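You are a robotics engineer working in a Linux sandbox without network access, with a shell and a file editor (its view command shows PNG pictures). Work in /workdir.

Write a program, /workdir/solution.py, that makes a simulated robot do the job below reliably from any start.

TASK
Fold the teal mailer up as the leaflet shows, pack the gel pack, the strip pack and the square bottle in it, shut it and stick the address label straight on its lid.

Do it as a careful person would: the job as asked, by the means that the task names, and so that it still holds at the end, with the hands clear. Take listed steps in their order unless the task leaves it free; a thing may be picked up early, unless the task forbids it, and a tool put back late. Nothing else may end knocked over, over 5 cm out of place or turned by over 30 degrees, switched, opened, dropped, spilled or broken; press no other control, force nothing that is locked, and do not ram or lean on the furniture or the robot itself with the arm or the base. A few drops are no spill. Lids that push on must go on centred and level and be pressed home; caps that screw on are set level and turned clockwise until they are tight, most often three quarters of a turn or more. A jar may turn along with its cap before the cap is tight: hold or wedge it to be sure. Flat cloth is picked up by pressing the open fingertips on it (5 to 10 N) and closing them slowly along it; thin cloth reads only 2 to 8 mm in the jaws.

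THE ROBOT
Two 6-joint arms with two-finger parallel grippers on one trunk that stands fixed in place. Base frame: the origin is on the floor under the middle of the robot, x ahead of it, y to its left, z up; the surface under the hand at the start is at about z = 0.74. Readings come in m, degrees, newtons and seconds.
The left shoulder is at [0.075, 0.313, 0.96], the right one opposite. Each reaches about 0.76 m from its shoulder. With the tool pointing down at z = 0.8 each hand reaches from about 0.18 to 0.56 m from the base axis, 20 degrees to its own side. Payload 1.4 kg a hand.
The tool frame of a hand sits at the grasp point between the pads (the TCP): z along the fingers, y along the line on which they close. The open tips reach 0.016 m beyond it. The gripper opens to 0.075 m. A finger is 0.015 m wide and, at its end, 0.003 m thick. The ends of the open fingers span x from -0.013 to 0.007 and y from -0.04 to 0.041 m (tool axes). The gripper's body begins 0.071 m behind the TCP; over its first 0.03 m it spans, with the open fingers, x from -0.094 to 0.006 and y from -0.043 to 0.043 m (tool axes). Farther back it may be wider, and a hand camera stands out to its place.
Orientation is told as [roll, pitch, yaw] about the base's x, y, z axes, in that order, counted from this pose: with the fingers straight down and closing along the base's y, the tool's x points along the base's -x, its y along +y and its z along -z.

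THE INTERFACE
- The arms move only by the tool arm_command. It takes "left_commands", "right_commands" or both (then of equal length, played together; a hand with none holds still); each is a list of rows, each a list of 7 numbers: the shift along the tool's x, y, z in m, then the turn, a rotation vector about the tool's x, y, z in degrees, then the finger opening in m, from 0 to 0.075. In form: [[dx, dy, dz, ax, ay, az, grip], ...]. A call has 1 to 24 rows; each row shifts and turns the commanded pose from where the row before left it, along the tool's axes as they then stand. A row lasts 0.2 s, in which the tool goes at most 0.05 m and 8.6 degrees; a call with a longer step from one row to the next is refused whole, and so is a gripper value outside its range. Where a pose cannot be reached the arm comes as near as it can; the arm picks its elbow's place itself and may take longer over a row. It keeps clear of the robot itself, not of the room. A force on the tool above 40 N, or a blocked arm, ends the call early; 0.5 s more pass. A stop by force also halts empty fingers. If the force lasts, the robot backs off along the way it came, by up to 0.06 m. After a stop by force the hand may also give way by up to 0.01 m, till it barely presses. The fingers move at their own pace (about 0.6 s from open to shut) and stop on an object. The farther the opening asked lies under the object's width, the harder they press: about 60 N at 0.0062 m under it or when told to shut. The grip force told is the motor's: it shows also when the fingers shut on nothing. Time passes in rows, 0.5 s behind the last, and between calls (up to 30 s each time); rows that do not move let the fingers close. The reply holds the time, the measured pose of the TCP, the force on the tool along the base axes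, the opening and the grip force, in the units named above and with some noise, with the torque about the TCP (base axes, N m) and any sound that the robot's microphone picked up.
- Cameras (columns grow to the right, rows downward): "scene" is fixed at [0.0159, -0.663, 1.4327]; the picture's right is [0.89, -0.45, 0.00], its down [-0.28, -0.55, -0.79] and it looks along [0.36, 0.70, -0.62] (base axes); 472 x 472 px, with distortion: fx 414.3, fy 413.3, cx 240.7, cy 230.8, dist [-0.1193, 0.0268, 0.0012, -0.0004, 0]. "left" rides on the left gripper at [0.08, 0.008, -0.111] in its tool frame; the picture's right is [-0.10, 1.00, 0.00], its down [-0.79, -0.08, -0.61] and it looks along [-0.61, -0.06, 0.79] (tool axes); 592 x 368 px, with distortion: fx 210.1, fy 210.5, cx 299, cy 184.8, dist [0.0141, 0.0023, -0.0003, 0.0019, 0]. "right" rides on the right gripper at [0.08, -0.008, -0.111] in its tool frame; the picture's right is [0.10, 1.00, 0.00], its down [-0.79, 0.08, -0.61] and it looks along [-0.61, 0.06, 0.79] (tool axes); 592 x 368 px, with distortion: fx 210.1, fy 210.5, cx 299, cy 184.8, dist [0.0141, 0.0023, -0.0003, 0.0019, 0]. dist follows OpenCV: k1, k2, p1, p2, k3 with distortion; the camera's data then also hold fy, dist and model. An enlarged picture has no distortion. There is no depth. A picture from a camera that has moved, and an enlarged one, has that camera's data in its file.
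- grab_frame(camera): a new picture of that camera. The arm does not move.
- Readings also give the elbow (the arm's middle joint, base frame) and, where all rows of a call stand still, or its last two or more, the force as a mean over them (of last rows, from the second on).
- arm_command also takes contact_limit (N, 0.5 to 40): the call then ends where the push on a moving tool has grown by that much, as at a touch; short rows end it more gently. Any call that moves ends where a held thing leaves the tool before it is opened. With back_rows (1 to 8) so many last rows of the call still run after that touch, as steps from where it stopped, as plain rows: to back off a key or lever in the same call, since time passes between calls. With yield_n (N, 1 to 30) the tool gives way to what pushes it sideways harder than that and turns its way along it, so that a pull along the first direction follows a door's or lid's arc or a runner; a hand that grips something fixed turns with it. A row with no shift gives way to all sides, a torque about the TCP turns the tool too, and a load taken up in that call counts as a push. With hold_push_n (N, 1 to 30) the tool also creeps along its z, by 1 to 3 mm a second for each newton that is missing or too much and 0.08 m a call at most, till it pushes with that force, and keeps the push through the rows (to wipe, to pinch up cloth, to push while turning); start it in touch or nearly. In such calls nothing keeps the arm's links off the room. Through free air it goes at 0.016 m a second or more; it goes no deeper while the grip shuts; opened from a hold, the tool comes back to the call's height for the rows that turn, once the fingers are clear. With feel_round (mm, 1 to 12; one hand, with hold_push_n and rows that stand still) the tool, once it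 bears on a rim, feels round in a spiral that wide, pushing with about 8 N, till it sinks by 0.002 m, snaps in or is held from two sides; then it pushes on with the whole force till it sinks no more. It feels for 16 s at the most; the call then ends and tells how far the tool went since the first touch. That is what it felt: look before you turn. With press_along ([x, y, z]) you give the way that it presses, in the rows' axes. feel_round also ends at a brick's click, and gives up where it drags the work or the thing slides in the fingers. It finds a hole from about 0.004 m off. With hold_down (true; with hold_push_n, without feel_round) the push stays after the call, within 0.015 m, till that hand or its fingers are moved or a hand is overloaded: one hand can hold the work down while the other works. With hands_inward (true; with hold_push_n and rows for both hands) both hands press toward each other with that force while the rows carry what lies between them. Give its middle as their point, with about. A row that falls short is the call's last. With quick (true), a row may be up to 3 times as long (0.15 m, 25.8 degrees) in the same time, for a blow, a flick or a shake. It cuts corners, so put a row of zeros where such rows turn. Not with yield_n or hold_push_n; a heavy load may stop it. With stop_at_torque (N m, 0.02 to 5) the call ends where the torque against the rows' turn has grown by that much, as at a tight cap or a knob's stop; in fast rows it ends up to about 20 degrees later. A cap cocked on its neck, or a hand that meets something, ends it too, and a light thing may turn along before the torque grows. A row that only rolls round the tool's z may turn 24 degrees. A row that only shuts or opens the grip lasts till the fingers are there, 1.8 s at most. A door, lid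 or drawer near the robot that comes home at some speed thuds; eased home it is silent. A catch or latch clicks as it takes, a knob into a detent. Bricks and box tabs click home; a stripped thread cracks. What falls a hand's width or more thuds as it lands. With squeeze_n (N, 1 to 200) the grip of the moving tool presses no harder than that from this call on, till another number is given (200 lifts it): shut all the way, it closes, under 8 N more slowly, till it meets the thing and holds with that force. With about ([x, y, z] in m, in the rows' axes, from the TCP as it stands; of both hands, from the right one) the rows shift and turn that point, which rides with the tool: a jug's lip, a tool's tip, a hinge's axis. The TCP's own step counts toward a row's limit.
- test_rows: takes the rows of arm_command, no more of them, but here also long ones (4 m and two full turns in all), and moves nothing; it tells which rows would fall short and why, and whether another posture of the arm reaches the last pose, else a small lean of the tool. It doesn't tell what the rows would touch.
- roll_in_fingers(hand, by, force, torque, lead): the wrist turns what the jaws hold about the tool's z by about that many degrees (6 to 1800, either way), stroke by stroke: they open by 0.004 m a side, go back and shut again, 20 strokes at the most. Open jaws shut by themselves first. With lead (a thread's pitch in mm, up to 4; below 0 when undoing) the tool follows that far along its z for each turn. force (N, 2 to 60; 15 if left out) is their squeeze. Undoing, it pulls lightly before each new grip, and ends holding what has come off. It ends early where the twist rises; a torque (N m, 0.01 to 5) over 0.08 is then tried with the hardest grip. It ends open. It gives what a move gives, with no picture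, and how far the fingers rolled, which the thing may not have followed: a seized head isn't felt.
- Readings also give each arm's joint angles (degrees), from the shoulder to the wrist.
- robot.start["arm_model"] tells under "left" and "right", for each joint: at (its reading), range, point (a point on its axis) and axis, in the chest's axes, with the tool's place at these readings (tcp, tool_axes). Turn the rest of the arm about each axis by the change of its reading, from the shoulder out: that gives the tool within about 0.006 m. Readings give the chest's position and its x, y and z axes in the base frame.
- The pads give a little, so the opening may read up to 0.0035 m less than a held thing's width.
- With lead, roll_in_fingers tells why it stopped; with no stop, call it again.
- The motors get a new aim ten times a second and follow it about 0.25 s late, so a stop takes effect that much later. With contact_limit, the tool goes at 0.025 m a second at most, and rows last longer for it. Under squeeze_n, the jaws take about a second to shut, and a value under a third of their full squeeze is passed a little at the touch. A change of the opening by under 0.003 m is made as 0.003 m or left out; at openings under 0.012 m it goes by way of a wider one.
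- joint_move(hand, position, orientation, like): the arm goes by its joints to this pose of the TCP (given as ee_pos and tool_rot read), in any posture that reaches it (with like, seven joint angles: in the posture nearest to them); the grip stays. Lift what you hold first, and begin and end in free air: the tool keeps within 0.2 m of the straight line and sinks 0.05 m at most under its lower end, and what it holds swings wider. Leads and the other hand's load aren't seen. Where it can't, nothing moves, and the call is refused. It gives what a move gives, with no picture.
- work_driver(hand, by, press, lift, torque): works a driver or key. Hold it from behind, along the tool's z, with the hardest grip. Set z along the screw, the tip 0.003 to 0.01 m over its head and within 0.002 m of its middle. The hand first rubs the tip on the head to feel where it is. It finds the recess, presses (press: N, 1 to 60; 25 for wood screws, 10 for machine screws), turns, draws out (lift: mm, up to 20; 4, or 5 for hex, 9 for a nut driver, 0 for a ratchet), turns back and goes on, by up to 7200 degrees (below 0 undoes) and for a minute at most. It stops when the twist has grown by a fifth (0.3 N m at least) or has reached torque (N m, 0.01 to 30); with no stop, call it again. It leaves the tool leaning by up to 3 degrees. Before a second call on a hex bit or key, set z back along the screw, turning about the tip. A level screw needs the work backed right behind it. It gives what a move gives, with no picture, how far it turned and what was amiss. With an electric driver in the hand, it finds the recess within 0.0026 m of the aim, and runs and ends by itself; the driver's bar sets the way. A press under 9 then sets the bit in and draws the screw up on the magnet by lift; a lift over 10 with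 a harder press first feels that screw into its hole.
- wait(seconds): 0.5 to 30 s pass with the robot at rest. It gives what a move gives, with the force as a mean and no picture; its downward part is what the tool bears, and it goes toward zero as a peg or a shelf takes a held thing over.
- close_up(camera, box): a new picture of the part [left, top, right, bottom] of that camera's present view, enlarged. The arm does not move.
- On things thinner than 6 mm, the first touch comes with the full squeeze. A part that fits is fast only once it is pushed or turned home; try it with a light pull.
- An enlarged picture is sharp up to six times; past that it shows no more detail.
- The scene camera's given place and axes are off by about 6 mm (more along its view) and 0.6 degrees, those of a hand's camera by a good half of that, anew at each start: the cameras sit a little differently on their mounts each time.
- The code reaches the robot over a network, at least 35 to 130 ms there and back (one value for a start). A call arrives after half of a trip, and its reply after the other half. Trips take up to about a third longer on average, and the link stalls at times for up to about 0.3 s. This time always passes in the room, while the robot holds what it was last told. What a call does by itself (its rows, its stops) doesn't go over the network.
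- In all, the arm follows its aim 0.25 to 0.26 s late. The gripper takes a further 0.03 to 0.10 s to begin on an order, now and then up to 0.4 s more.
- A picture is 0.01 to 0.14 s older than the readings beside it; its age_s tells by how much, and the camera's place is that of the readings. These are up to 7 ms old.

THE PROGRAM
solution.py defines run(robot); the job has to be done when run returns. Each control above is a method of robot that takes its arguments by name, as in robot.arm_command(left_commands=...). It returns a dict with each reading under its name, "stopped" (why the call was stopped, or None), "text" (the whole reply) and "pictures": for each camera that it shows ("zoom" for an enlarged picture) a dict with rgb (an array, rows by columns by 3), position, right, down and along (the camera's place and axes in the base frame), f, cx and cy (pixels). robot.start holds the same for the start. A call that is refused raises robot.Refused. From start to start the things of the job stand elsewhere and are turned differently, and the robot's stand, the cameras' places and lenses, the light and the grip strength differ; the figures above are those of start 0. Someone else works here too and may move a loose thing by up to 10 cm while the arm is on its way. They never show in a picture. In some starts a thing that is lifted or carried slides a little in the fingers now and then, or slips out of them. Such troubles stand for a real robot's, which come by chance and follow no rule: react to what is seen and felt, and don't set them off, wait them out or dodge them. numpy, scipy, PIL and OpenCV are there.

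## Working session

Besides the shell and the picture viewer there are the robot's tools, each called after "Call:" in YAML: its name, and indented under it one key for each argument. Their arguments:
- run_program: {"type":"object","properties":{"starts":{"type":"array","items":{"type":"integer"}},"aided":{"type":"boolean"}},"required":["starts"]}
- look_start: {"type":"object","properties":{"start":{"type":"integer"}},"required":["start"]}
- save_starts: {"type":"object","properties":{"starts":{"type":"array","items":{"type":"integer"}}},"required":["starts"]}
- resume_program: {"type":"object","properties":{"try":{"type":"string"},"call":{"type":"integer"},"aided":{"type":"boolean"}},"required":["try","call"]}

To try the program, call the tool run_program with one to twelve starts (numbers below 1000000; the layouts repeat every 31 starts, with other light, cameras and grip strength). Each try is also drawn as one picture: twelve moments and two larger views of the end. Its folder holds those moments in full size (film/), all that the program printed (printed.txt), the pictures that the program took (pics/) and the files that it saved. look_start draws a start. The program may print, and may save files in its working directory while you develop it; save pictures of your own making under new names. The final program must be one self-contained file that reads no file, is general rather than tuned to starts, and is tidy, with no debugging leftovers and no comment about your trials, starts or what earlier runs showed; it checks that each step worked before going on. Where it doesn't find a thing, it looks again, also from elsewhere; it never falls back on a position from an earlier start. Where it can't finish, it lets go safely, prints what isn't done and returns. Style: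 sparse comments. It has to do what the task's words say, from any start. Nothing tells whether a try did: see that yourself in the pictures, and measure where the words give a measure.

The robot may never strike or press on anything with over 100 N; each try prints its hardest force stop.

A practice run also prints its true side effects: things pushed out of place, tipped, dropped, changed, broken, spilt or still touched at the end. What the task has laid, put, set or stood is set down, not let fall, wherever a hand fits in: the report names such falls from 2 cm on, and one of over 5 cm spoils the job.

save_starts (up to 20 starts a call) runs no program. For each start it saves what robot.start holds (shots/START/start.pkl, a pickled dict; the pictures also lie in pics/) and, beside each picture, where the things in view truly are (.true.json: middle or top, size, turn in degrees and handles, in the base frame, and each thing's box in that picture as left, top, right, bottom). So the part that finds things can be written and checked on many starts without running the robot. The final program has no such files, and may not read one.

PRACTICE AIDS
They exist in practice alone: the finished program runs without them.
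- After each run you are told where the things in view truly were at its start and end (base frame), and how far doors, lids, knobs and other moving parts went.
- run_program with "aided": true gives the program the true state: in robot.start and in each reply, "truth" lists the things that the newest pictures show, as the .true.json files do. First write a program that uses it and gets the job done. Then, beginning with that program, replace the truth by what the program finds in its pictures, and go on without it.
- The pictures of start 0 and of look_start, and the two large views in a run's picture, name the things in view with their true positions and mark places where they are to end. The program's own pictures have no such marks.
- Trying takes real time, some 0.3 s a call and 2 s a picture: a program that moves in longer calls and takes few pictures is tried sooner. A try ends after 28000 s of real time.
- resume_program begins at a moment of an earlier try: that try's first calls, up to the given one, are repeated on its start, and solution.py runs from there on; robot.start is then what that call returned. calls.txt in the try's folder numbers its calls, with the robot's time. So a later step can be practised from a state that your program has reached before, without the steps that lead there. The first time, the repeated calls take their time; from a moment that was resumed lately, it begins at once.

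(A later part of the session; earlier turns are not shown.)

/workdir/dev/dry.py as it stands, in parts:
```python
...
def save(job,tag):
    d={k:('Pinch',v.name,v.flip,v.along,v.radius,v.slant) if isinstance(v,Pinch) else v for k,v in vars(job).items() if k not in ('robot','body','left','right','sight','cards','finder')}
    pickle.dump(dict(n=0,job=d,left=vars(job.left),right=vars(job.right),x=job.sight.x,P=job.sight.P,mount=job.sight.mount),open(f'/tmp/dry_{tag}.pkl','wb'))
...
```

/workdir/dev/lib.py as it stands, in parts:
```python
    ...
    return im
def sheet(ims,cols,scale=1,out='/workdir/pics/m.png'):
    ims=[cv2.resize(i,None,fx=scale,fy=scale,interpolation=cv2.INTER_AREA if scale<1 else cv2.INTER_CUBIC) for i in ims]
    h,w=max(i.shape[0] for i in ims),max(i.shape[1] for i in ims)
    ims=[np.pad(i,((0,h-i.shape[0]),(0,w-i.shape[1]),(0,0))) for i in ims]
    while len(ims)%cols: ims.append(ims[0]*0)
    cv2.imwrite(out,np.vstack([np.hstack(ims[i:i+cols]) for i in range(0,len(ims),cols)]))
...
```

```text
truly, at the end (base frame, m): teal mailer middle [0.404, -0.009, 0.741], turned -78.0 degrees; gel pack middle [0.395, 0.012, 0.751], turned 103.0 degrees; strip pack middle [0.394, 0.014, 0.768], turned 103.0 degrees; square bottle middle [0.423, -0.055, 0.758], turned -168.0 degrees; address label middle [0.406, -0.029, 0.8], turned -78.0 degrees; label feeder middle [0.443, -0.361, 0.777], turned -76.0 degrees; teal mailer left wall top middle [0.384, 0.084, 0.799], turned to 92.5 degrees (shut 90.0, open 0.0); teal mailer right wall top middle [0.424, -0.102, 0.799], turned to 91.0 degrees (shut 90.0, open 0.0); teal mailer right front ear middle [0.394, -0.108, 0.769], turned to 89.5 degrees (shut 90.0, open 0.0); teal mailer left front ear middle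 [0.354, 0.078, 0.769], turned to 89.5 degrees (shut 90.0, open 0.0); teal mailer left outer wall middle [0.383, 0.088, 0.771], turned to 89.5 degrees (shut 90.0, open 0.0); teal mailer left inner wall middle [0.385, 0.081, 0.771], turned to 86.8 degrees (shut 90.0, open 0.0); teal mailer left lid wing middle [0.387, 0.072, 0.777], turned to 103.2 degrees (shut 90.0, open 0.0); teal mailer right outer wall middle [0.424, -0.105, 0.771], turned to 89.5 degrees (shut 90.0, open 0.0); teal mailer right inner wall middle [0.423, -0.098, 0.771], turned to 88.3 degrees (shut 90.0, open 0.0); teal mailer right lid wing middle [0.422, -0.089, 0.776], turned to 103.2 degrees (shut 90.0, open 0.0)
truly, parts that move: teal mailer left inner wall turns from 90 (shut) to 0 (open) degrees: 0 at the start, 0 to 109.8 on the way, 86.8 at the end; teal mailer left front ear turns from 90 (shut) to 0 (open) degrees: -0 at the start, -55.6 to 162.1 on the way, 89.5 at the end; teal mailer left wall top turns from 90 (shut) to 0 (open) degrees: 0 at the start, 0 to 98.4 on the way, 92.5 at the end; teal mailer left outer wall turns from 90 (shut) to 0 (open) degrees: -0 at the start, -0 to 90.5 on the way, 89.5 at the end; teal mailer right inner wall turns from 90 (shut) to 0 (open) degrees: 0 at the start, 0 to 106.4 on the way, 88.3 at the end; teal mailer left back ear turns from 90 (shut) to 0 (open) degrees: 0 at the start, 0 to 146.6 on the way, 89.5 at the end; teal mailer front wall turns from 90 (shut) to 0 (open) degrees: 0 at the start, 0 to 155.5 on the way, 89.3 at the end; teal mailer right wall top turns from 90 (shut) to 0 (open) degrees: 0 at the start, -0.1 to 99.4 on the way, 91 at the end
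The mailer is folded, packed, shut and labelled.

start 1055: the program ran to its end; ended at 921 s after 559 calls; force stops 0; side effects: none; picture: runs/157_start1055/film.png
truly, at the start (base frame, m): teal mailer middle [0.447, 0.064, 0.741], turned -68.0 degrees; gel pack middle [0.645, 0.327, 0.748], turned 159.0 degrees; teal mailer inside top [0.45, 0.065, 0.743], turned -68.0 degrees; strip pack middle [0.534, 0.384, 0.748], turned 103.0 degrees; square bottle middle [0.447, 0.461, 0.755], turned -31.0 degrees; address label middle [0.402, -0.277, 0.815], turned -102.0 degrees; teal mailer front wall middle [0.37, 0.033, 0.741], turned to 0.0 degrees (shut 90.0, open 0.0); teal mailer right front ear middle [0.415, -0.077, 0.741], turned to -0.0 degrees (shut 90.0, open 0.0); teal mailer left front ear middle [0.327, 0.143, 0.741], turned to -0.0 degrees (shut 90.0, open 0.0); manifold lid middle [0.393, 0.824, 0.765], turned -90.0 degrees; teal mailer right outer wall middle [0.494, -0.055, 0.741], turned to -0.0 degrees (shut 90.0, open 0.0); teal mailer right wall top middle [0.506, -0.085, 0.741], turned to 0.0 degrees (shut 90.0, open 0.0); teal mailer left outer wall middle [0.399, 0.182, 0.741], turned to -0.0 degrees (shut 90.0, open 0.0); teal mailer right inner wall middle [0.518, -0.114, 0.741], turned to 0.0 degrees (shut 90.0, open 0.0); teal mailer left wall top middle [0.387, 0.212, 0.741], turned to 0.0 degrees (shut 90.0, open 0.0); label feeder middle [0.438, -0.285, 0.777], turned -102.0 degrees
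truly, at the end (base frame, m): teal mailer middle [0.373, -0.013, 0.741], turned -89.0 degrees; gel pack middle [0.367, 0.009, 0.751], turned 91.0 degrees; strip pack middle [0.368, 0.013, 0.768], turned 91.0 degrees; square bottle middle [0.383, -0.06, 0.758], turned 0.0 degrees; address label middle [0.373, -0.033, 0.799], turned -88.0 degrees; label feeder middle [0.44, -0.285, 0.777], turned -101.0 degrees; teal mailer right wall top middle [0.375, -0.108, 0.799], turned to 91.5 degrees (shut 90.0, open 0.0); teal mailer right front ear middle [0.344, -0.109, 0.769], turned to 89.5 degrees (shut 90.0, open 0.0); teal mailer left wall top middle [0.372, 0.082, 0.799], turned to 93.1 degrees (shut 90.0, open 0.0); teal mailer right outer wall middle [0.375, -0.112, 0.771], turned to 89.5 degrees (shut 90.0, open 0.0); teal mailer right inner wall middle [0.375, -0.104, 0.771], turned to 87.8 degrees (shut 90.0, open 0.0); teal mailer left front ear middle [0.341, 0.082, 0.769], turned to 89.5 degrees (shut 90.0, open 0.0); teal mailer left outer wall middle [0.372, 0.085, 0.771], turned to 89.5 degrees (shut 90.0, open 0.0); teal mailer left inner wall middle [0.372, 0.078, 0.771], turned to 86.1 degrees (shut 90.0, open 0.0); teal mailer left lid wing middle [0.373, 0.069, 0.777], turned to 103.3 degrees (shut 90.0, open 0.0); teal mailer lid middle [0.374, -0.013, 0.797], turned to 91.4 degrees (shut 90.0, open 0.0)
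truly, parts that move: teal mailer front wall turns from 90 (shut) to 0 (open) degrees: 0 at the start, 0 to 154.3 on the way, 89.3 at the end; teal mailer right front ear turns from 90 (shut) to 0 (open) degrees: -0 at the start, -51.3 to 138.7 on the way, 89.5 at the end; teal mailer left front ear turns from 90 (shut) to 0 (open) degrees: -0 at the start, -51.3 to 152.4 on the way, 89.5 at the end; teal mailer right outer wall turns from 90 (shut) to 0 (open) degrees: -0 at the start, -0 to 90.5 on the way, 89.5 at the end; teal mailer right wall top turns from 90 (shut) to 0 (open) degrees: 0 at the start, 0 to 98.5 on the way, 91.5 at the end; teal mailer left outer wall turns from 90 (shut) to 0 (open) degrees: -0 at the start, -0 to 90.5 on the way, 89.5 at the end; teal mailer right inner wall turns from 90 (shut) to 0 (open) degrees: 0 at the start, 0 to 107 on the way, 87.8 at the end; teal mailer left wall top turns from 90 (shut) to 0 (open) degrees: 0 at the start, 0 to 99.5 on the way, 93.1 at the end
The mailer is folded, packed, shut and labelled.

start 1056: the program ran to its end; ended at 1001 s after 600 calls; force stops 0; side effects: none; picture: runs/157_start1056/film.png
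truly, at the start (base frame, m): teal mailer middle [0.463, 0.005, 0.741], turned -92.0 degrees; gel pack middle [0.575, 0.401, 0.748], turned 18.0 degrees; teal mailer inside top [0.467, 0.005, 0.743], turned -92.0 degrees; strip pack middle [0.446, 0.375, 0.748], turned 92.0 degrees; square bottle middle [0.378, 0.274, 0.755], turned 161.0 degrees; address label middle [0.491, -0.381, 0.815], turned -102.0 degrees; teal mailer right front ear middle [0.378, -0.111, 0.741], turned to -0.0 degrees (shut 90.0, open 0.0); teal mailer front wall middle [0.381, 0.007, 0.741], turned to 0.0 degrees (shut 90.0, open 0.0); teal mailer right outer wall middle [0.46, -0.123, 0.741], turned to -0.0 degrees (shut 90.0, open 0.0); teal mailer right wall top middle [0.459, -0.155, 0.741], turned to 0.0 degrees (shut 90.0, open 0.0); teal mailer right inner wall middle [0.458, -0.187, 0.741], turned to 0.0 degrees (shut 90.0, open 0.0); teal mailer right back ear middle [0.541, -0.116, 0.741], turned to 0.0 degrees (shut 90.0, open 0.0); teal mailer left front ear middle [0.385, 0.126, 0.741], turned to -0.0 degrees (shut 90.0, open 0.0); teal mailer back wall middle [0.546, 0.002, 0.741], turned to -0.0 degrees (shut 90.0, open 0.0); teal mailer left outer wall middle [0.467, 0.132, 0.741], turned to -0.0 degrees (shut 90.0, open 0.0); teal mailer left wall top middle [0.468, 0.165, 0.741], turned to 0.0 degrees (shut 90.0, open 0.0)
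truly, at the end (base frame, m): teal mailer middle [0.405, 0.002, 0.741], turned -82.0 degrees; gel pack middle [0.399, 0.023, 0.751], turned -81.0 degrees; strip pack middle [0.398, 0.027, 0.768], turned 99.0 degrees; square bottle middle [0.421, -0.045, 0.758], turned -172.0 degrees; address label middle [0.408, -0.021, 0.799], turned -82.0 degrees; teal mailer left wall top middle [0.391, 0.096, 0.799], turned to 92.7 degrees (shut 90.0, open 0.0); teal mailer right wall top middle [0.419, -0.092, 0.8], turned to 87.2 degrees (shut 90.0, open 0.0); teal mailer right front ear middle [0.389, -0.097, 0.769], turned to 89.5 degrees (shut 90.0, open 0.0); teal mailer left front ear middle [0.361, 0.091, 0.769], turned to 89.5 degrees (shut 90.0, open 0.0); teal mailer left outer wall middle [0.391, 0.099, 0.771], turned to 89.5 degrees (shut 90.0, open 0.0); teal mailer right outer wall middle [0.42, -0.096, 0.771], turned to 89.5 degrees (shut 90.0, open 0.0); teal mailer left inner wall middle [0.392, 0.092, 0.771], turned to 86.6 degrees (shut 90.0, open 0.0); teal mailer right inner wall middle [0.418, -0.089, 0.771], turned to 92.0 degrees (shut 90.0, open 0.0); teal mailer left lid wing middle [0.394, 0.083, 0.777], turned to 103.3 degrees (shut 90.0, open 0.0); label feeder middle [0.528, -0.389, 0.777], turned -102.0 degrees; teal mailer front wall middle [0.351, -0.006, 0.77], turned to 89.3 degrees (shut 90.0, open 0.0)
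truly, parts that move: teal mailer right front ear turns from 90 (shut) to 0 (open) degrees: -0 at the start, -50.9 to 139.7 on the way, 89.5 at the end; teal mailer front wall turns from 90 (shut) to 0 (open) degrees: 0 at the start, 0 to 154.1 on the way, 89.3 at the end; teal mailer right outer wall turns from 90 (shut) to 0 (open) degrees: -0 at the start, -0.3 to 90.5 on the way, 89.5 at the end; teal mailer right wall top turns from 90 (shut) to 0 (open) degrees: 0 at the start, 0 to 99.2 on the way, 87.2 at the end; teal mailer right inner wall turns from 90 (shut) to 0 (open) degrees: 0 at the start, 0 to 109.7 on the way, 92 at the end; teal mailer right back ear turns from 90 (shut) to 0 (open) degrees: 0 at the start, -0.1 to 150.5 on the way, 89.5 at the end; teal mailer left front ear turns from 90 (shut) to 0 (open) degrees: -0 at the start, -50.9 to 163.6 on the way, 89.5 at the end; teal mailer back wall turns from 90 (shut) to 0 (open) degrees: -0 at the start, -0.6 to 134.2 on the way, 91.1 at the end
The mailer is folded, packed, shut and labelled.

start 1057: the program ran to its end; ended at 930 s after 556 calls; force stops 0; side effects: none; picture: runs/157_start1057/film.png
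truly, at the start (base frame, m): teal mailer middle [0.478, -0.064, 0.742], turned 23.0 degrees; gel pack middle [0.409, 0.28, 0.748], turned -32.0 degrees; teal mailer inside top [0.476, -0.061, 0.743], turned 23.0 degrees; strip pack middle [0.644, 0.337, 0.748], turned -155.0 degrees; square bottle middle [0.592, 0.223, 0.755], turned -140.0 degrees; address label middle [0.584, -0.293, 0.815], turned -78.0 degrees; teal mailer tuck flap middle [0.384, 0.159, 0.741], turned to 0.0 degrees (shut 90.0, open 0.0); teal mailer lid middle [0.414, 0.087, 0.742], turned to 0.0 degrees (shut 90.0, open 0.0); teal mailer right lid wing middle [0.514, 0.13, 0.742], turned to -0.0 degrees (shut 90.0, open 0.0); teal mailer left lid wing middle [0.314, 0.046, 0.742], turned to -0.0 degrees (shut 90.0, open 0.0); teal mailer back wall middle [0.446, 0.012, 0.742], turned to -0.0 degrees (shut 90.0, open 0.0); teal mailer right back ear middle [0.556, 0.057, 0.742], turned to -0.0 degrees (shut 90.0, open 0.0); teal mailer left back ear middle [0.337, -0.035, 0.742], turned to -0.0 degrees (shut 90.0, open 0.0); teal mailer left front ear middle [0.4, -0.185, 0.742], turned to -0.0 degrees (shut 90.0, open 0.0); teal mailer left inner wall middle [0.301, -0.139, 0.742], turned to -0.0 degrees (shut 90.0, open 0.0); teal mailer left wall top middle [0.331, -0.126, 0.742], turned to -0.0 degrees (shut 90.0, open 0.0)
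truly, at the end (base frame, m): teal mailer middle [0.394, -0.015, 0.741], turned -85.0 degrees; gel pack middle [0.387, 0.005, 0.751], turned -85.0 degrees; strip pack middle [0.388, 0.008, 0.768], turned 96.0 degrees; square bottle middle [0.407, -0.063, 0.758], turned -176.0 degrees; address label middle [0.396, -0.039, 0.799], turned -85.0 degrees; teal mailer right wall top middle [0.402, -0.11, 0.8], turned to 90.5 degrees (shut 90.0, open 0.0); teal mailer right front ear middle [0.372, -0.113, 0.769], turned to 89.5 degrees (shut 90.0, open 0.0); teal mailer left wall top middle [0.385, 0.08, 0.8], turned to 85.0 degrees (shut 90.0, open 0.0); teal mailer right outer wall middle [0.403, -0.113, 0.771], turned to 89.5 degrees (shut 90.0, open 0.0); teal mailer right inner wall middle [0.402, -0.106, 0.771], turned to 88.8 degrees (shut 90.0, open 0.0); teal mailer left front ear middle [0.354, 0.077, 0.769], turned to 89.5 degrees (shut 90.0, open 0.0); teal mailer right lid wing middle [0.402, -0.097, 0.776], turned to 103.2 degrees (shut 90.0, open 0.0); teal mailer left outer wall middle [0.385, 0.083, 0.771], turned to 89.5 degrees (shut 90.0, open 0.0); teal mailer left inner wall middle [0.385, 0.076, 0.772], turned to 94.3 degrees (shut 90.0, open 0.0); teal mailer left lid wing middle [0.387, 0.067, 0.777], turned to 103.2 degrees (shut 90.0, open 0.0); teal mailer front wall middle [0.339, -0.02, 0.77], turned to 89.3 degrees (shut 90.0, open 0.0)
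truly, parts that move: teal mailer tuck flap turns from 90 (shut) to 0 (open) degrees: 0 at the start, -0.2 to 115.9 on the way, 88.2 at the end; teal mailer lid turns from 90 (shut) to 0 (open) degrees: 0 at the start, -1.9 to 91.5 on the way, 91.4 at the end; teal mailer right lid wing turns from 90 (shut) to 0 (open) degrees: -0 at the start, -0 to 172 on the way, 103.2 at the end; teal mailer left lid wing turns from 90 (shut) to 0 (open) degrees: -0 at the start, -0.7 to 172 on the way, 103.2 at the end; teal mailer back wall turns from 90 (shut) to 0 (open) degrees: -0 at the start, -1 to 134.8 on the way, 91.1 at the end; teal mailer right back ear turns from 90 (shut) to 0 (open) degrees: -0 at the start, -0.8 to 145.4 on the way, 89.5 at the end; teal mailer left back ear turns from 90 (shut) to 0 (open) degrees: -0 at the start, -0.8 to 146.6 on the way, 89.5 at the end; teal mailer left front ear turns from 90 (shut) to 0 (open) degrees: -0 at the start, -53 to 163.1 on the way, 89.5 at the end
The mailer is folded, packed, shut and labelled.

start 1058: the program ran to its end; ended at 1000 s after 562 calls; force stops 0; side effects: none; picture: runs/157_start1058/film.png
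truly, at the start (base frame, m): teal mailer middle [0.367, -0.011, 0.741], turned -109.0 degrees; gel pack middle [0.449, 0.292, 0.748], turned -144.0 degrees; teal mailer inside top [0.371, -0.012, 0.743], turned -109.0 degrees; strip pack middle [0.58, 0.221, 0.748], turned 51.0 degrees; square bottle middle [0.372, 0.397, 0.755], turned -44.0 degrees; address label middle [0.366, -0.377, 0.815], turned -80.0 degrees; teal mailer left front ear middle [0.329, 0.128, 0.741], turned to -0.0 degrees (shut 90.0, open 0.0); teal mailer left inner wall middle [0.43, 0.17, 0.741], turned to 0.0 degrees (shut 90.0, open 0.0); teal mailer left wall top middle [0.42, 0.14, 0.741], turned to 0.0 degrees (shut 90.0, open 0.0); teal mailer left outer wall middle [0.409, 0.109, 0.741], turned to -0.0 degrees (shut 90.0, open 0.0); teal mailer right front ear middle [0.251, -0.096, 0.741], turned to -0.0 degrees (shut 90.0, open 0.0); teal mailer right outer wall middle [0.325, -0.131, 0.741], turned to -0.0 degrees (shut 90.0, open 0.0); teal mailer right wall top middle [0.314, -0.162, 0.741], turned to 0.0 degrees (shut 90.0, open 0.0); teal mailer front wall middle [0.289, 0.016, 0.741], turned to 0.0 degrees (shut 90.0, open 0.0); teal mailer right inner wall middle [0.304, -0.192, 0.741], turned to 0.0 degrees (shut 90.0, open 0.0); teal mailer left back ear middle [0.483, 0.074, 0.741], turned to 0.0 degrees (shut 90.0, open 0.0)
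truly, at the end (base frame, m): teal mailer middle [0.407, -0.003, 0.741], turned -76.0 degrees; gel pack middle [0.397, 0.018, 0.751], turned 104.0 degrees; strip pack middle [0.395, 0.022, 0.768], turned -76.0 degrees; square bottle middle [0.427, -0.048, 0.758], turned 14.0 degrees; address label middle [0.409, -0.024, 0.799], turned -76.0 degrees; label feeder middle [0.402, -0.37, 0.777], turned -80.0 degrees; teal mailer left wall top middle [0.383, 0.09, 0.8], turned to 86.5 degrees (shut 90.0, open 0.0); teal mailer right wall top middle [0.43, -0.095, 0.799], turned to 91.3 degrees (shut 90.0, open 0.0); teal mailer right front ear middle [0.4, -0.103, 0.769], turned to 89.5 degrees (shut 90.0, open 0.0); teal mailer left outer wall middle [0.383, 0.093, 0.771], turned to 89.5 degrees (shut 90.0, open 0.0); teal mailer left front ear middle [0.354, 0.082, 0.769], turned to 89.5 degrees (shut 90.0, open 0.0); teal mailer left inner wall middle [0.384, 0.086, 0.771], turned to 92.8 degrees (shut 90.0, open 0.0); teal mailer left lid wing middle [0.387, 0.077, 0.777], turned to 103.3 degrees (shut 90.0, open 0.0); teal mailer right outer wall middle [0.43, -0.098, 0.771], turned to 89.5 degrees (shut 90.0, open 0.0); teal mailer right inner wall middle [0.429, -0.091, 0.771], turned to 88.0 degrees (shut 90.0, open 0.0); teal mailer front wall middle [0.354, -0.016, 0.77], turned to 89.3 degrees (shut 90.0, open 0.0)
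truly, parts that move: teal mailer left front ear turns from 90 (shut) to 0 (open) degrees: -0 at the start, -52.8 to 162.1 on the way, 89.5 at the end; teal mailer left inner wall turns from 90 (shut) to 0 (open) degrees: 0 at the start, 0 to 105.9 on the way, 92.8 at the end; teal mailer left wall top turns from 90 (shut) to 0 (open) degrees: 0 at the start, 0 to 99.3 on the way, 86.5 at the end; teal mailer left outer wall turns from 90 (shut) to 0 (open) degrees: -0 at the start, -0 to 90.5 on the way, 89.5 at the end; teal mailer right front ear turns from 90 (shut) to 0 (open) degrees: -0 at the start, -52.8 to 137.4 on the way, 89.5 at the end; teal mailer right outer wall turns from 90 (shut) to 0 (open) degrees: -0 at the start, -0 to 90.5 on the way, 89.5 at the end; teal mailer right wall top turns from 90 (shut) to 0 (open) degrees: 0 at the start, 0 to 98.5 on the way, 91.3 at the end; teal mailer front wall turns from 90 (shut) to 0 (open) degrees: 0 at the start, 0 to 154.7 on the way, 89.3 at the end
The mailer is folded, packed, shut and labelled.

start 1059: the program ran to its end; ended at 1051 s after 625 calls; force stops 0; side effects: none; picture: runs/157_start1059/film.png
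truly, at the start (base frame, m): teal mailer middle [0.388, -0.03, 0.741], turned -84.0 degrees; gel pack middle [0.594, 0.108, 0.751], turned 61.0 degrees; teal mailer inside top [0.392, -0.03, 0.743], turned -84.0 degrees; strip pack middle [0.484, 0.29, 0.748], turned 140.0 degrees; square bottle middle [0.401, 0.182, 0.758], turned -91.0 degrees; address label middle [0.555, -0.413, 0.815], turned -98.0 degrees; teal mailer right front ear middle [0.319, -0.157, 0.742], turned to -0.0 degrees (shut 90.0, open 0.0); teal mailer left front ear middle [0.294, 0.079, 0.741], turned to -0.0 degrees (shut 90.0, open 0.0); teal mailer left wall top middle [0.371, 0.129, 0.741], turned to -0.0 degrees (shut 90.0, open 0.0); teal mailer left outer wall middle [0.374, 0.097, 0.741], turned to -0.0 degrees (shut 90.0, open 0.0); teal mailer left inner wall middle [0.367, 0.16, 0.741], turned to -0.0 degrees (shut 90.0, open 0.0); teal mailer front wall middle [0.306, -0.039, 0.741], turned to 0.0 degrees (shut 90.0, open 0.0); teal mailer right outer wall middle [0.402, -0.157, 0.742], turned to -0.0 degrees (shut 90.0, open 0.0); teal mailer right wall top middle [0.405, -0.189, 0.742], turned to -0.0 degrees (shut 90.0, open 0.0); teal mailer right inner wall middle [0.408, -0.221, 0.742], turned to -0.0 degrees (shut 90.0, open 0.0); teal mailer left back ear middle [0.456, 0.097, 0.742], turned to 0.0 degrees (shut 90.0, open 0.0)
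truly, at the end (base frame, m): teal mailer middle [0.403, 0.0, 0.741], turned -81.0 degrees; gel pack middle [0.396, 0.019, 0.751], turned 99.0 degrees; strip pack middle [0.396, 0.021, 0.768], turned 99.0 degrees; square bottle middle [0.42, -0.048, 0.758], turned -172.0 degrees; address label middle [0.405, -0.02, 0.799], turned -80.0 degrees; teal mailer right wall top middle [0.419, -0.094, 0.799], turned to 90.6 degrees (shut 90.0, open 0.0); teal mailer left wall top middle [0.388, 0.094, 0.799], turned to 93.0 degrees (shut 90.0, open 0.0); teal mailer right front ear middle [0.388, -0.099, 0.769], turned to 89.5 degrees (shut 90.0, open 0.0); teal mailer left front ear middle [0.358, 0.089, 0.769], turned to 89.5 degrees (shut 90.0, open 0.0); teal mailer right outer wall middle [0.419, -0.097, 0.771], turned to 89.5 degrees (shut 90.0, open 0.0); teal mailer left outer wall middle [0.388, 0.097, 0.771], turned to 89.5 degrees (shut 90.0, open 0.0); teal mailer right inner wall middle [0.418, -0.09, 0.771], turned to 88.7 degrees (shut 90.0, open 0.0); teal mailer left inner wall middle [0.389, 0.09, 0.771], turned to 86.3 degrees (shut 90.0, open 0.0); teal mailer left lid wing middle [0.391, 0.081, 0.777], turned to 103.2 degrees (shut 90.0, open 0.0); teal mailer front wall middle [0.35, -0.009, 0.77], turned to 89.3 degrees (shut 90.0, open 0.0); teal mailer tuck flap middle [0.353, -0.008, 0.769], turned to 88.1 degrees (shut 90.0, open 0.0)
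truly, parts that move: teal mailer right front ear turns from 90 (shut) to 0 (open) degrees: -0 at the start, -51.9 to 141.4 on the way, 89.5 at the end; teal mailer left front ear turns from 90 (shut) to 0 (open) degrees: -0 at the start, -51.9 to 157.6 on the way, 89.5 at the end; teal mailer left wall top turns from 90 (shut) to 0 (open) degrees: -0 at the start, -0 to 98.5 on the way, 93 at the end; teal mailer left outer wall turns from 90 (shut) to 0 (open) degrees: -0 at the start, -0 to 90.5 on the way, 89.5 at the end; teal mailer left inner wall turns from 90 (shut) to 0 (open) degrees: -0 at the start, -0 to 101.3 on the way, 86.3 at the end; teal mailer front wall turns from 90 (shut) to 0 (open) degrees: 0 at the start, 0 to 154.4 on the way, 89.3 at the end; teal mailer right outer wall turns from 90 (shut) to 0 (open) degrees: -0 at the start, -0 to 90.5 on the way, 89.5 at the end; teal mailer right wall top turns from 90 (shut) to 0 (open) degrees: -0 at the start, -0.1 to 99.2 on the way, 90.6 at the end
The mailer is folded, packed, shut and labelled.

start 1060: the program ran to its end; ended at 921 s after 563 calls; force stops 0; side effects: none; picture: runs/157_start1060/film.png
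truly, at the start (base frame, m): teal mailer middle [0.43, -0.059, 0.741], turned -93.0 degrees; gel pack middle [0.517, 0.254, 0.748], turned 119.0 degrees; teal mailer inside top [0.434, -0.059, 0.743], turned -93.0 degrees; strip pack middle [0.413, 0.264, 0.748], turned 61.0 degrees; square bottle middle [0.606, 0.359, 0.755], turned 9.0 degrees; address label middle [0.503, -0.371, 0.815], turned -95.0 degrees; teal mailer right inner wall middle [0.421, -0.25, 0.741], turned to 0.0 degrees (shut 90.0, open 0.0); label feeder middle [0.54, -0.374, 0.777], turned -95.0 degrees; teal mailer right wall top middle [0.422, -0.218, 0.741], turned to 0.0 degrees (shut 90.0, open 0.0); teal mailer right front ear middle [0.343, -0.173, 0.741], turned to -0.0 degrees (shut 90.0, open 0.0); teal mailer right outer wall middle [0.424, -0.186, 0.741], turned to -0.0 degrees (shut 90.0, open 0.0); manifold lid middle [0.443, 0.724, 0.765], turned -90.0 degrees; teal mailer right back ear middle [0.506, -0.181, 0.741], turned to 0.0 degrees (shut 90.0, open 0.0)
truly, at the end (base frame, m): teal mailer middle [0.387, -0.006, 0.741], turned -94.0 degrees; gel pack middle [0.385, 0.015, 0.751], turned 87.0 degrees; teal mailer inside top [0.391, -0.006, 0.743], turned -94.0 degrees; strip pack middle [0.385, 0.019, 0.768], turned -92.0 degrees; square bottle middle [0.392, -0.055, 0.758], turned -5.0 degrees; address label middle [0.388, -0.027, 0.799], turned -94.0 degrees; teal mailer right wall top middle [0.381, -0.101, 0.8], turned to 86.9 degrees (shut 90.0, open 0.0); teal mailer right front ear middle [0.351, -0.099, 0.769], turned to 89.5 degrees (shut 90.0, open 0.0); teal mailer left wall top middle [0.393, 0.09, 0.799], turned to 92.8 degrees (shut 90.0, open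 0.0); teal mailer right outer wall middle [0.381, -0.104, 0.771], turned to 89.5 degrees (shut 90.0, open 0.0); teal mailer left front ear middle [0.362, 0.091, 0.769], turned to 89.5 degrees (shut 90.0, open 0.0); teal mailer right inner wall middle [0.381, -0.097, 0.771], turned to 92.4 degrees (shut 90.0, open 0.0); teal mailer left outer wall middle [0.393, 0.093, 0.771], turned to 89.5 degrees (shut 90.0, open 0.0); teal mailer left inner wall middle [0.393, 0.086, 0.771], turned to 86.5 degrees (shut 90.0, open 0.0); teal mailer left lid wing middle [0.393, 0.076, 0.777], turned to 103.3 degrees (shut 90.0, open 0.0); label feeder middle [0.54, -0.374, 0.777], turned -95.0 degrees
truly, parts that move: teal mailer right inner wall turns from 90 (shut) to 0 (open) degrees: 0 at the start, 0 to 99.4 on the way, 92.4 at the end; teal mailer right wall top turns from 90 (shut) to 0 (open) degrees: 0 at the start, 0 to 99.1 on the way, 86.9 at the end; teal mailer right front ear turns from 90 (shut) to 0 (open) degrees: -0 at the start, -51.1 to 139.1 on the way, 89.5 at the end; teal mailer right outer wall turns from 90 (shut) to 0 (open) degrees: -0 at the start, -0 to 90.5 on the way, 89.5 at the end; teal mailer right back ear turns from 90 (shut) to 0 (open) degrees: 0 at the start, 0 to 146.6 on the way, 89.5 at the end; teal mailer left inner wall turns from 90 (shut) to 0 (open) degrees: 0 at the start, 0 to 101.3 on the way, 86.5 at the end; teal mailer left wall top turns from 90 (shut) to 0 (open) degrees: 0 at the start, 0 to 98.6 on the way, 92.8 at the end; teal mailer left front ear turns from 90 (shut) to 0 (open) degrees: -0 at the start, -51.1 to 160.8 on the way, 89.5 at the end
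The mailer is folded, packed, shut and labelled.
```

```bash
cd /workdir && cmp solution.py /tmp/final_e.py && echo same; rm -f pics/m.png; python3 - <<'EOF'
import cv2,glob,numpy as np
ims=[]
for s in range(1049,1061):
    f=sorted(glob.glob(f'/workdir/runs/157_start{s}/film/*.png'))[-1]
    im=cv2.imread(f); h,w=im.shape[:2]
    im=cv2.resize(im[int(.30*h):int(.72*h),int(.15*w):int(.65*w)],None,fx=400/(.5*w),fy=400/(.5*w),interpolation=cv2.INTER_CUBIC)
    cv2.putText(im,str(s),(5,22),0,.8,(0,255,255),2); ims.append(im)
cv2.imwrite('/workdir/pics/m.png',np.vstack([np.hstack(ims[i:i+4]) for i in (0,4,8)]))
EOF
for s in $(seq 1049 1060); do echo "$s: $(cat runs/157_start$s/printed.txt | tr '\n' ' ') | $(grep -ci 'left the tool\|stopped' runs/157_start$s/calls.txt)"; done; head -3 runs/157_start1049/calls.txt
```

```text
same
1049: The mailer is folded, packed, shut and labelled.  | 0
1050: The mailer is folded, packed, shut and labelled.  | 0
1051: The mailer is folded, packed, shut and labelled.  | 0
1052: The mailer is folded, packed, shut and labelled.  | 0
1053: The mailer is folded, packed, shut and labelled.  | 0
1054: The mailer is folded, packed, shut and labelled.  | 0
1055: The mailer is folded, packed, shut and labelled.  | 0
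1056: The mailer is folded, packed, shut and labelled.  | 0
1057: The mailer is folded, packed, shut and labelled.  | 0
1058: The mailer is folded, packed, shut and labelled.  | 0
1059: The mailer is folded, packed, shut and labelled.  | 0
1060: The mailer is folded, packed, shut and labelled.  | 0
1 1.6 s arm_command
2 1.7 s grab_frame
3 1.8 s grab_frame
```

View /workdir/pics/m.png

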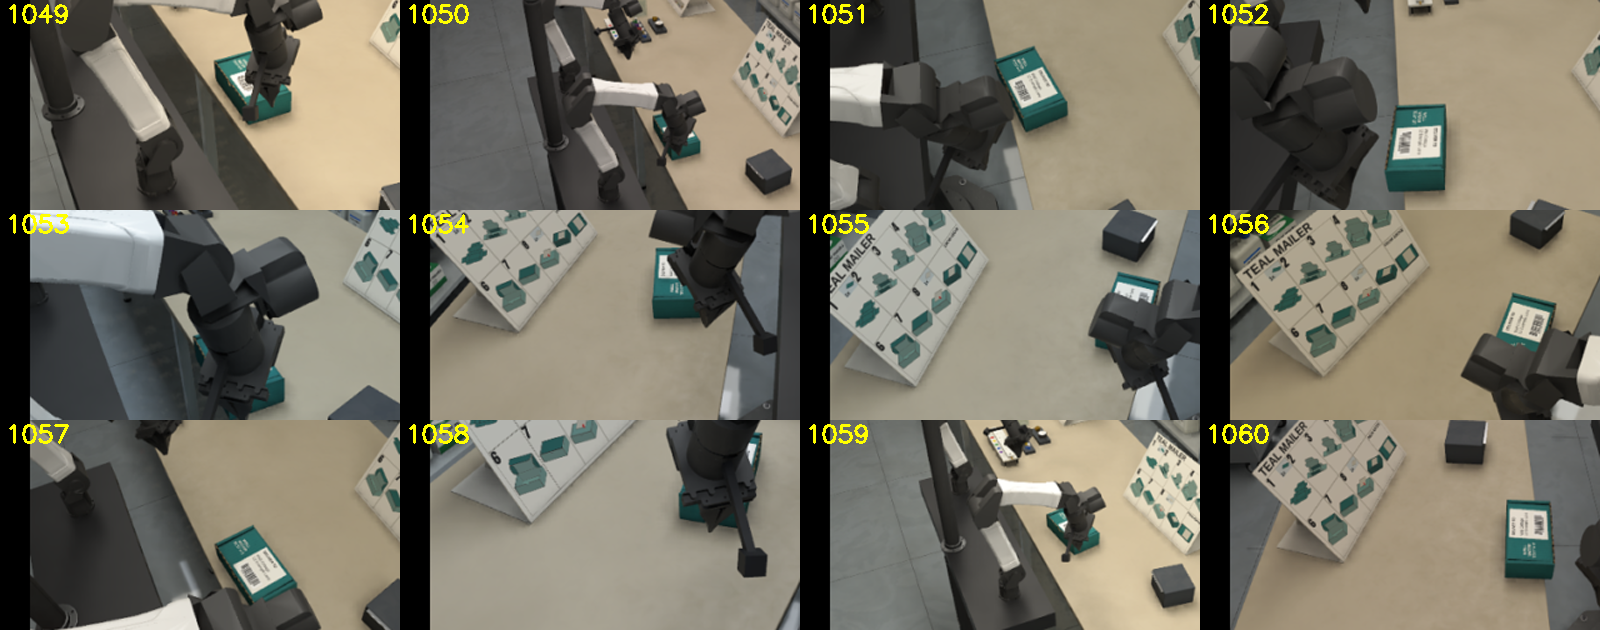

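```bash
cd /workdir && cmp solution.py /tmp/final_e.py && echo same && wc solution.py && ls runs | tail -15 && ls runs/157_start1049 && ls runs/157_start1049/pics | tail -8 && ls runs/157_start1049/film
```

```text
same
  2802  16798 138198 solution.py
156_start1028
156_start1037
156_start1041
157_start1049
157_start1050
157_start1051
157_start1052
157_start1053
157_start1054
157_start1055
157_start1056
157_start1057
157_start1058
157_start1059
157_start1060
calls.txt
film
film.png
pics
printed.txt
solution.py
598_zoom.json
598_zoom.png
600_zoom.json
600_zoom.png
623_zoom.json
623_zoom.png
625_zoom.json
625_zoom.png
00_0s.png
01_33s.png
02_70s.png
03_108s.png
04_152s.png
05_240s.png
06_304s.png
07_426s.png
08_591s.png
09_728s.png
10_853s.png
11_954s.png
```

```bash
cd /workdir && for s in $(seq 1049 1060); do echo -n "$s: "; ls runs/157_start$s/pics | grep png | sort -n | tail -6 | tr '\n' ' '; echo; done; tail -5 runs/157_start1049/printed.txt; grep -nE "open\(|\.load|imwrite|\.save|truth|pickle|start [0-9]|TODO|debug" solution.py | head -20; grep -nE "^import|^from" solution.py
```

```text
1049: 592_zoom.png 594_zoom.png 598_zoom.png 600_zoom.png 623_zoom.png 625_zoom.png 
1050: 586_zoom.png 588_zoom.png 592_zoom.png 594_zoom.png 618_zoom.png 620_zoom.png 
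1051: 597_zoom.png 599_zoom.png 603_zoom.png 605_zoom.png 627_zoom.png 629_zoom.png 
1052: 632_zoom.png 634_zoom.png 638_zoom.png 640_zoom.png 662_zoom.png 664_zoom.png 
1053: 571_zoom.png 573_zoom.png 578_zoom.png 580_zoom.png 602_zoom.png 604_zoom.png 
1054: 632_zoom.png 634_zoom.png 638_zoom.png 640_zoom.png 662_zoom.png 664_zoom.png 
1055: 575_zoom.png 577_zoom.png 580_zoom.png 582_zoom.png 608_zoom.png 610_zoom.png 
1056: 619_zoom.png 621_zoom.png 626_zoom.png 628_zoom.png 652_zoom.png 654_zoom.png 
1057: 576_zoom.png 578_zoom.png 582_zoom.png 584_zoom.png 606_zoom.png 608_zoom.png 
1058: 579_zoom.png 581_zoom.png 585_zoom.png 587_zoom.png 609_zoom.png 612_zoom.png 
1059: 643_zoom.png 645_zoom.png 649_zoom.png 651_zoom.png 675_zoom.png 678_zoom.png 
1060: 584_zoom.png 586_zoom.png 590_zoom.png 592_zoom.png 614_zoom.png 616_zoom.png 
The mailer is folded, packed, shut and labelled.
2:import itertools
3:import re
4:from contextlib import suppress
6:import cv2
7:import numpy as np
8:from scipy.optimize import least_squares
9:from scipy.spatial import ConvexHull, cKDTree
10:from scipy.spatial.transform import Rotation
```

View /workdir/runs/157_start1049/film.png

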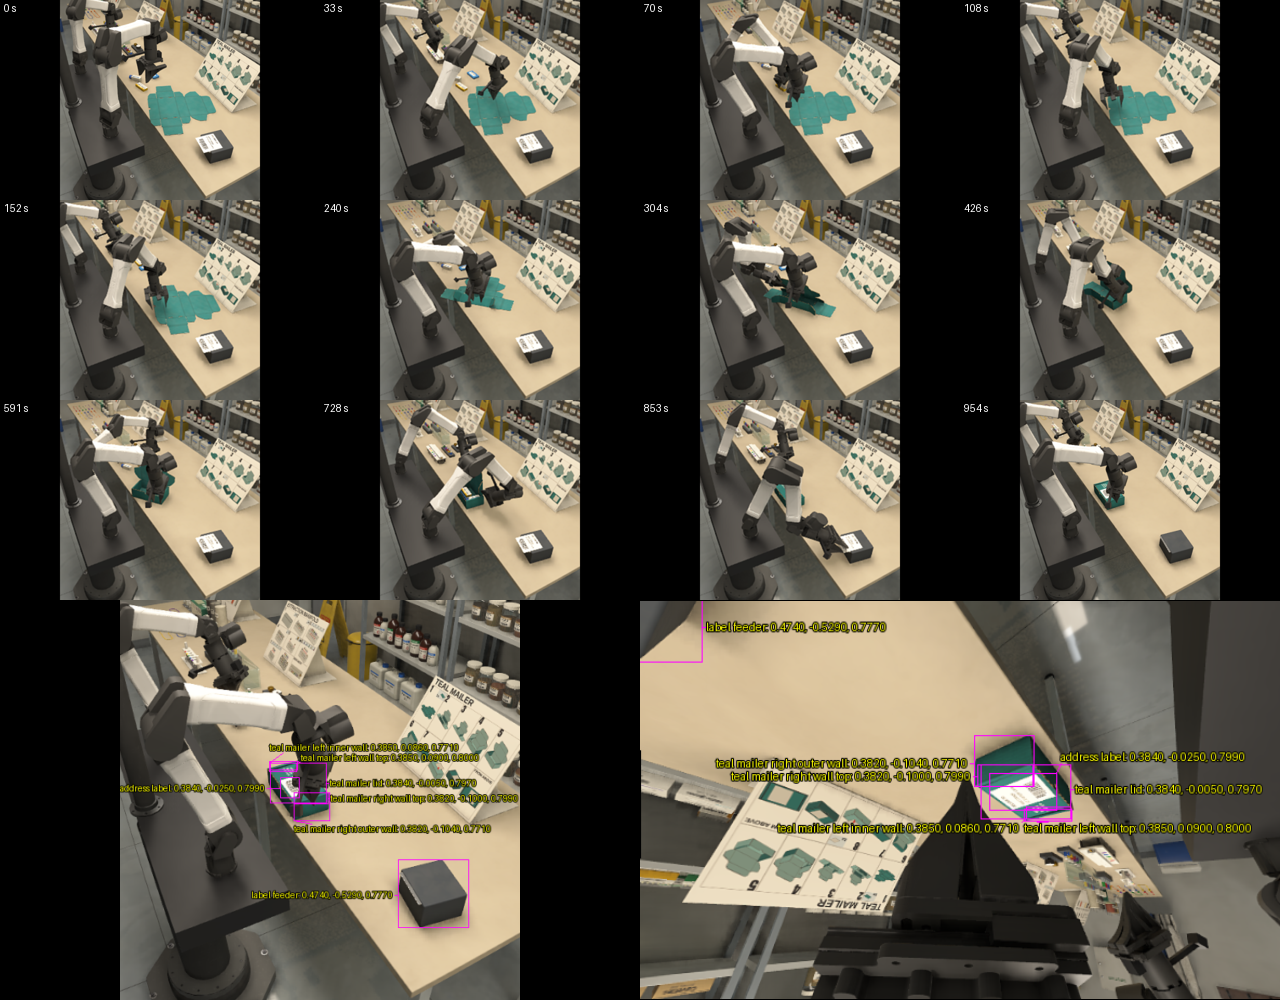

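```bash
cd /workdir && python3 - <<'E'
import glob,os
from PIL import Image, ImageDraw
W,H=420,300
M=Image.new('RGB',(W*4,H*3))
N=Image.new('RGB',(W*4,H*3))
for i,s in enumerate(range(1049,1061)):
    fs=sorted(glob.glob(f'runs/157_start{s}/pics/*.png'),key=lambda f:int(os.path.basename(f).split('_')[0]))
    im=Image.open(fs[-1]).convert('RGB'); im.thumbnail((W,H))
    ImageDraw.Draw(im).text((4,4),str(s),fill=(255,0,0))
    M.paste(im,((i%4)*W,(i//4)*H))
    f=Image.open(f'runs/157_start{s}/film.png').convert('RGB').crop((640,600,1280,1000)); f.thumbnail((W,H))
    ImageDraw.Draw(f).text((4,4),str(s),fill=(255,0,0))
    N.paste(f,((i%4)*W,(i//4)*H))
M.save('pics/last_hand.png'); N.save('pics/last_film.png')
E
```

```text
(no output)
```

View /workdir/pics/last_hand.png

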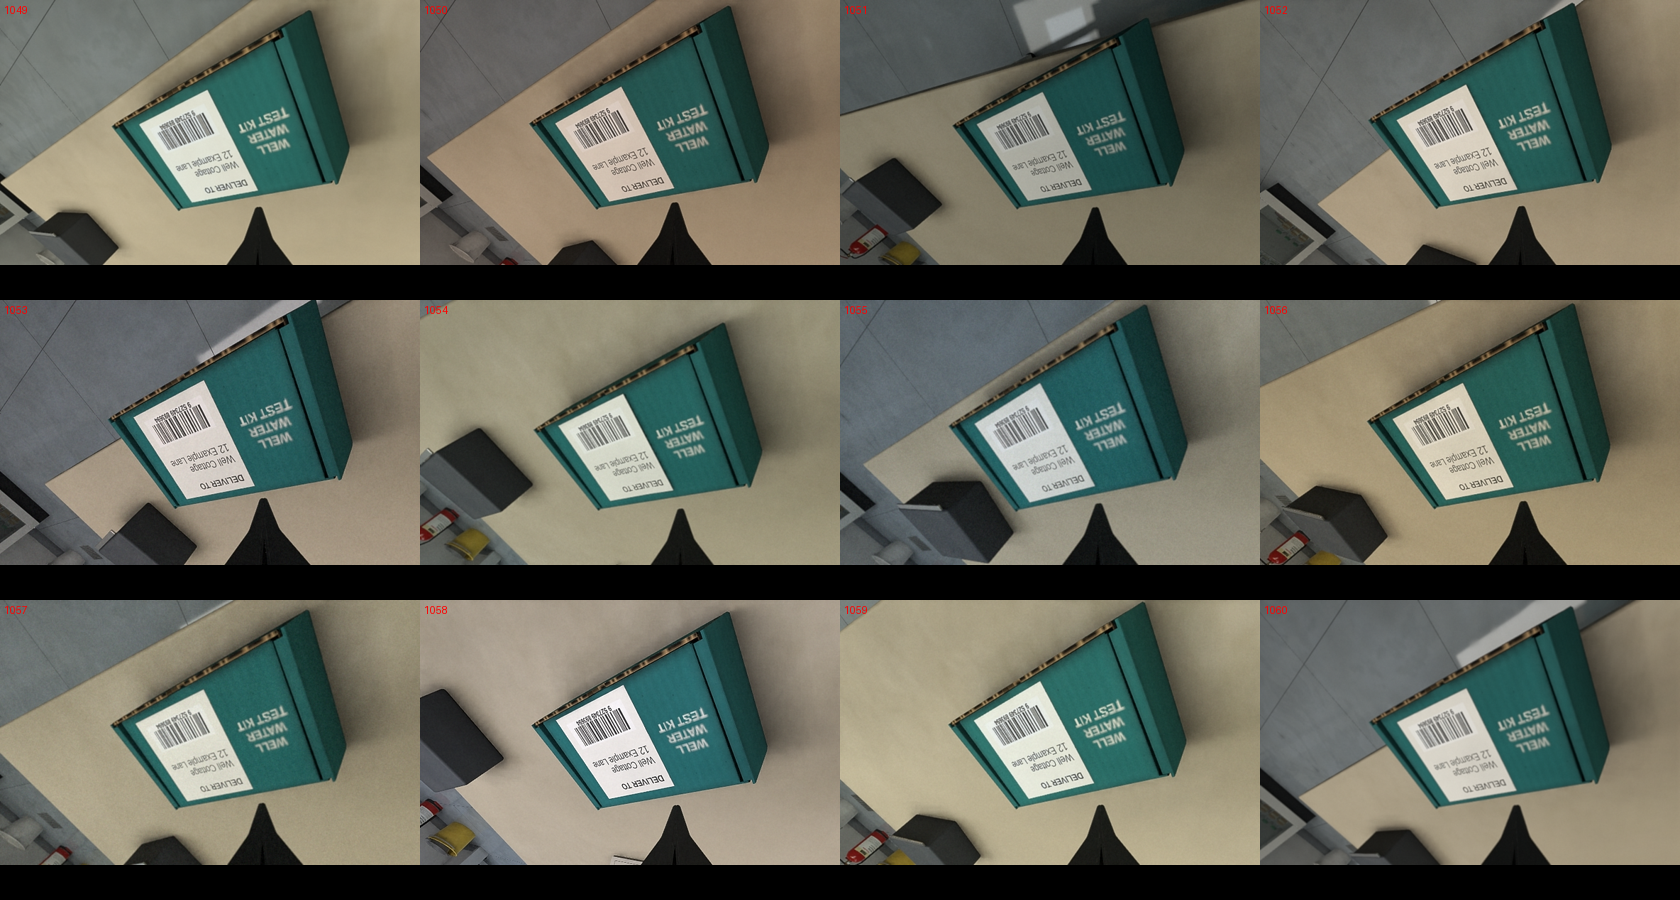

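```bash
cd /workdir && for s in $(seq 1049 1060); do echo "== $s: $(cat runs/157_start$s/printed.txt | tr '\n' '|')  same=$(cmp -s solution.py runs/157_start$s/solution.py && echo yes || echo no)"; done; head -5 runs/157_start1049/calls.txt; cat runs/157_start10*/calls.txt | grep -ciE "slip|left the|thud|stopped|blocked"; python3 -m py_compile solution.py && echo compiles
```

```text
== 1049: The mailer is folded, packed, shut and labelled.|  same=yes
== 1050: The mailer is folded, packed, shut and labelled.|  same=yes
== 1051: The mailer is folded, packed, shut and labelled.|  same=yes
== 1052: The mailer is folded, packed, shut and labelled.|  same=yes
== 1053: The mailer is folded, packed, shut and labelled.|  same=yes
== 1054: The mailer is folded, packed, shut and labelled.|  same=yes
== 1055: The mailer is folded, packed, shut and labelled.|  same=yes
== 1056: The mailer is folded, packed, shut and labelled.|  same=yes
== 1057: The mailer is folded, packed, shut and labelled.|  same=yes
== 1058: The mailer is folded, packed, shut and labelled.|  same=yes
== 1059: The mailer is folded, packed, shut and labelled.|  same=yes
== 1060: The mailer is folded, packed, shut and labelled.|  same=yes
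1 1.6 s arm_command
2 1.7 s grab_frame
3 1.8 s grab_frame
4 3.6 s arm_command
5 3.7 s grab_frame
0
compiles
```

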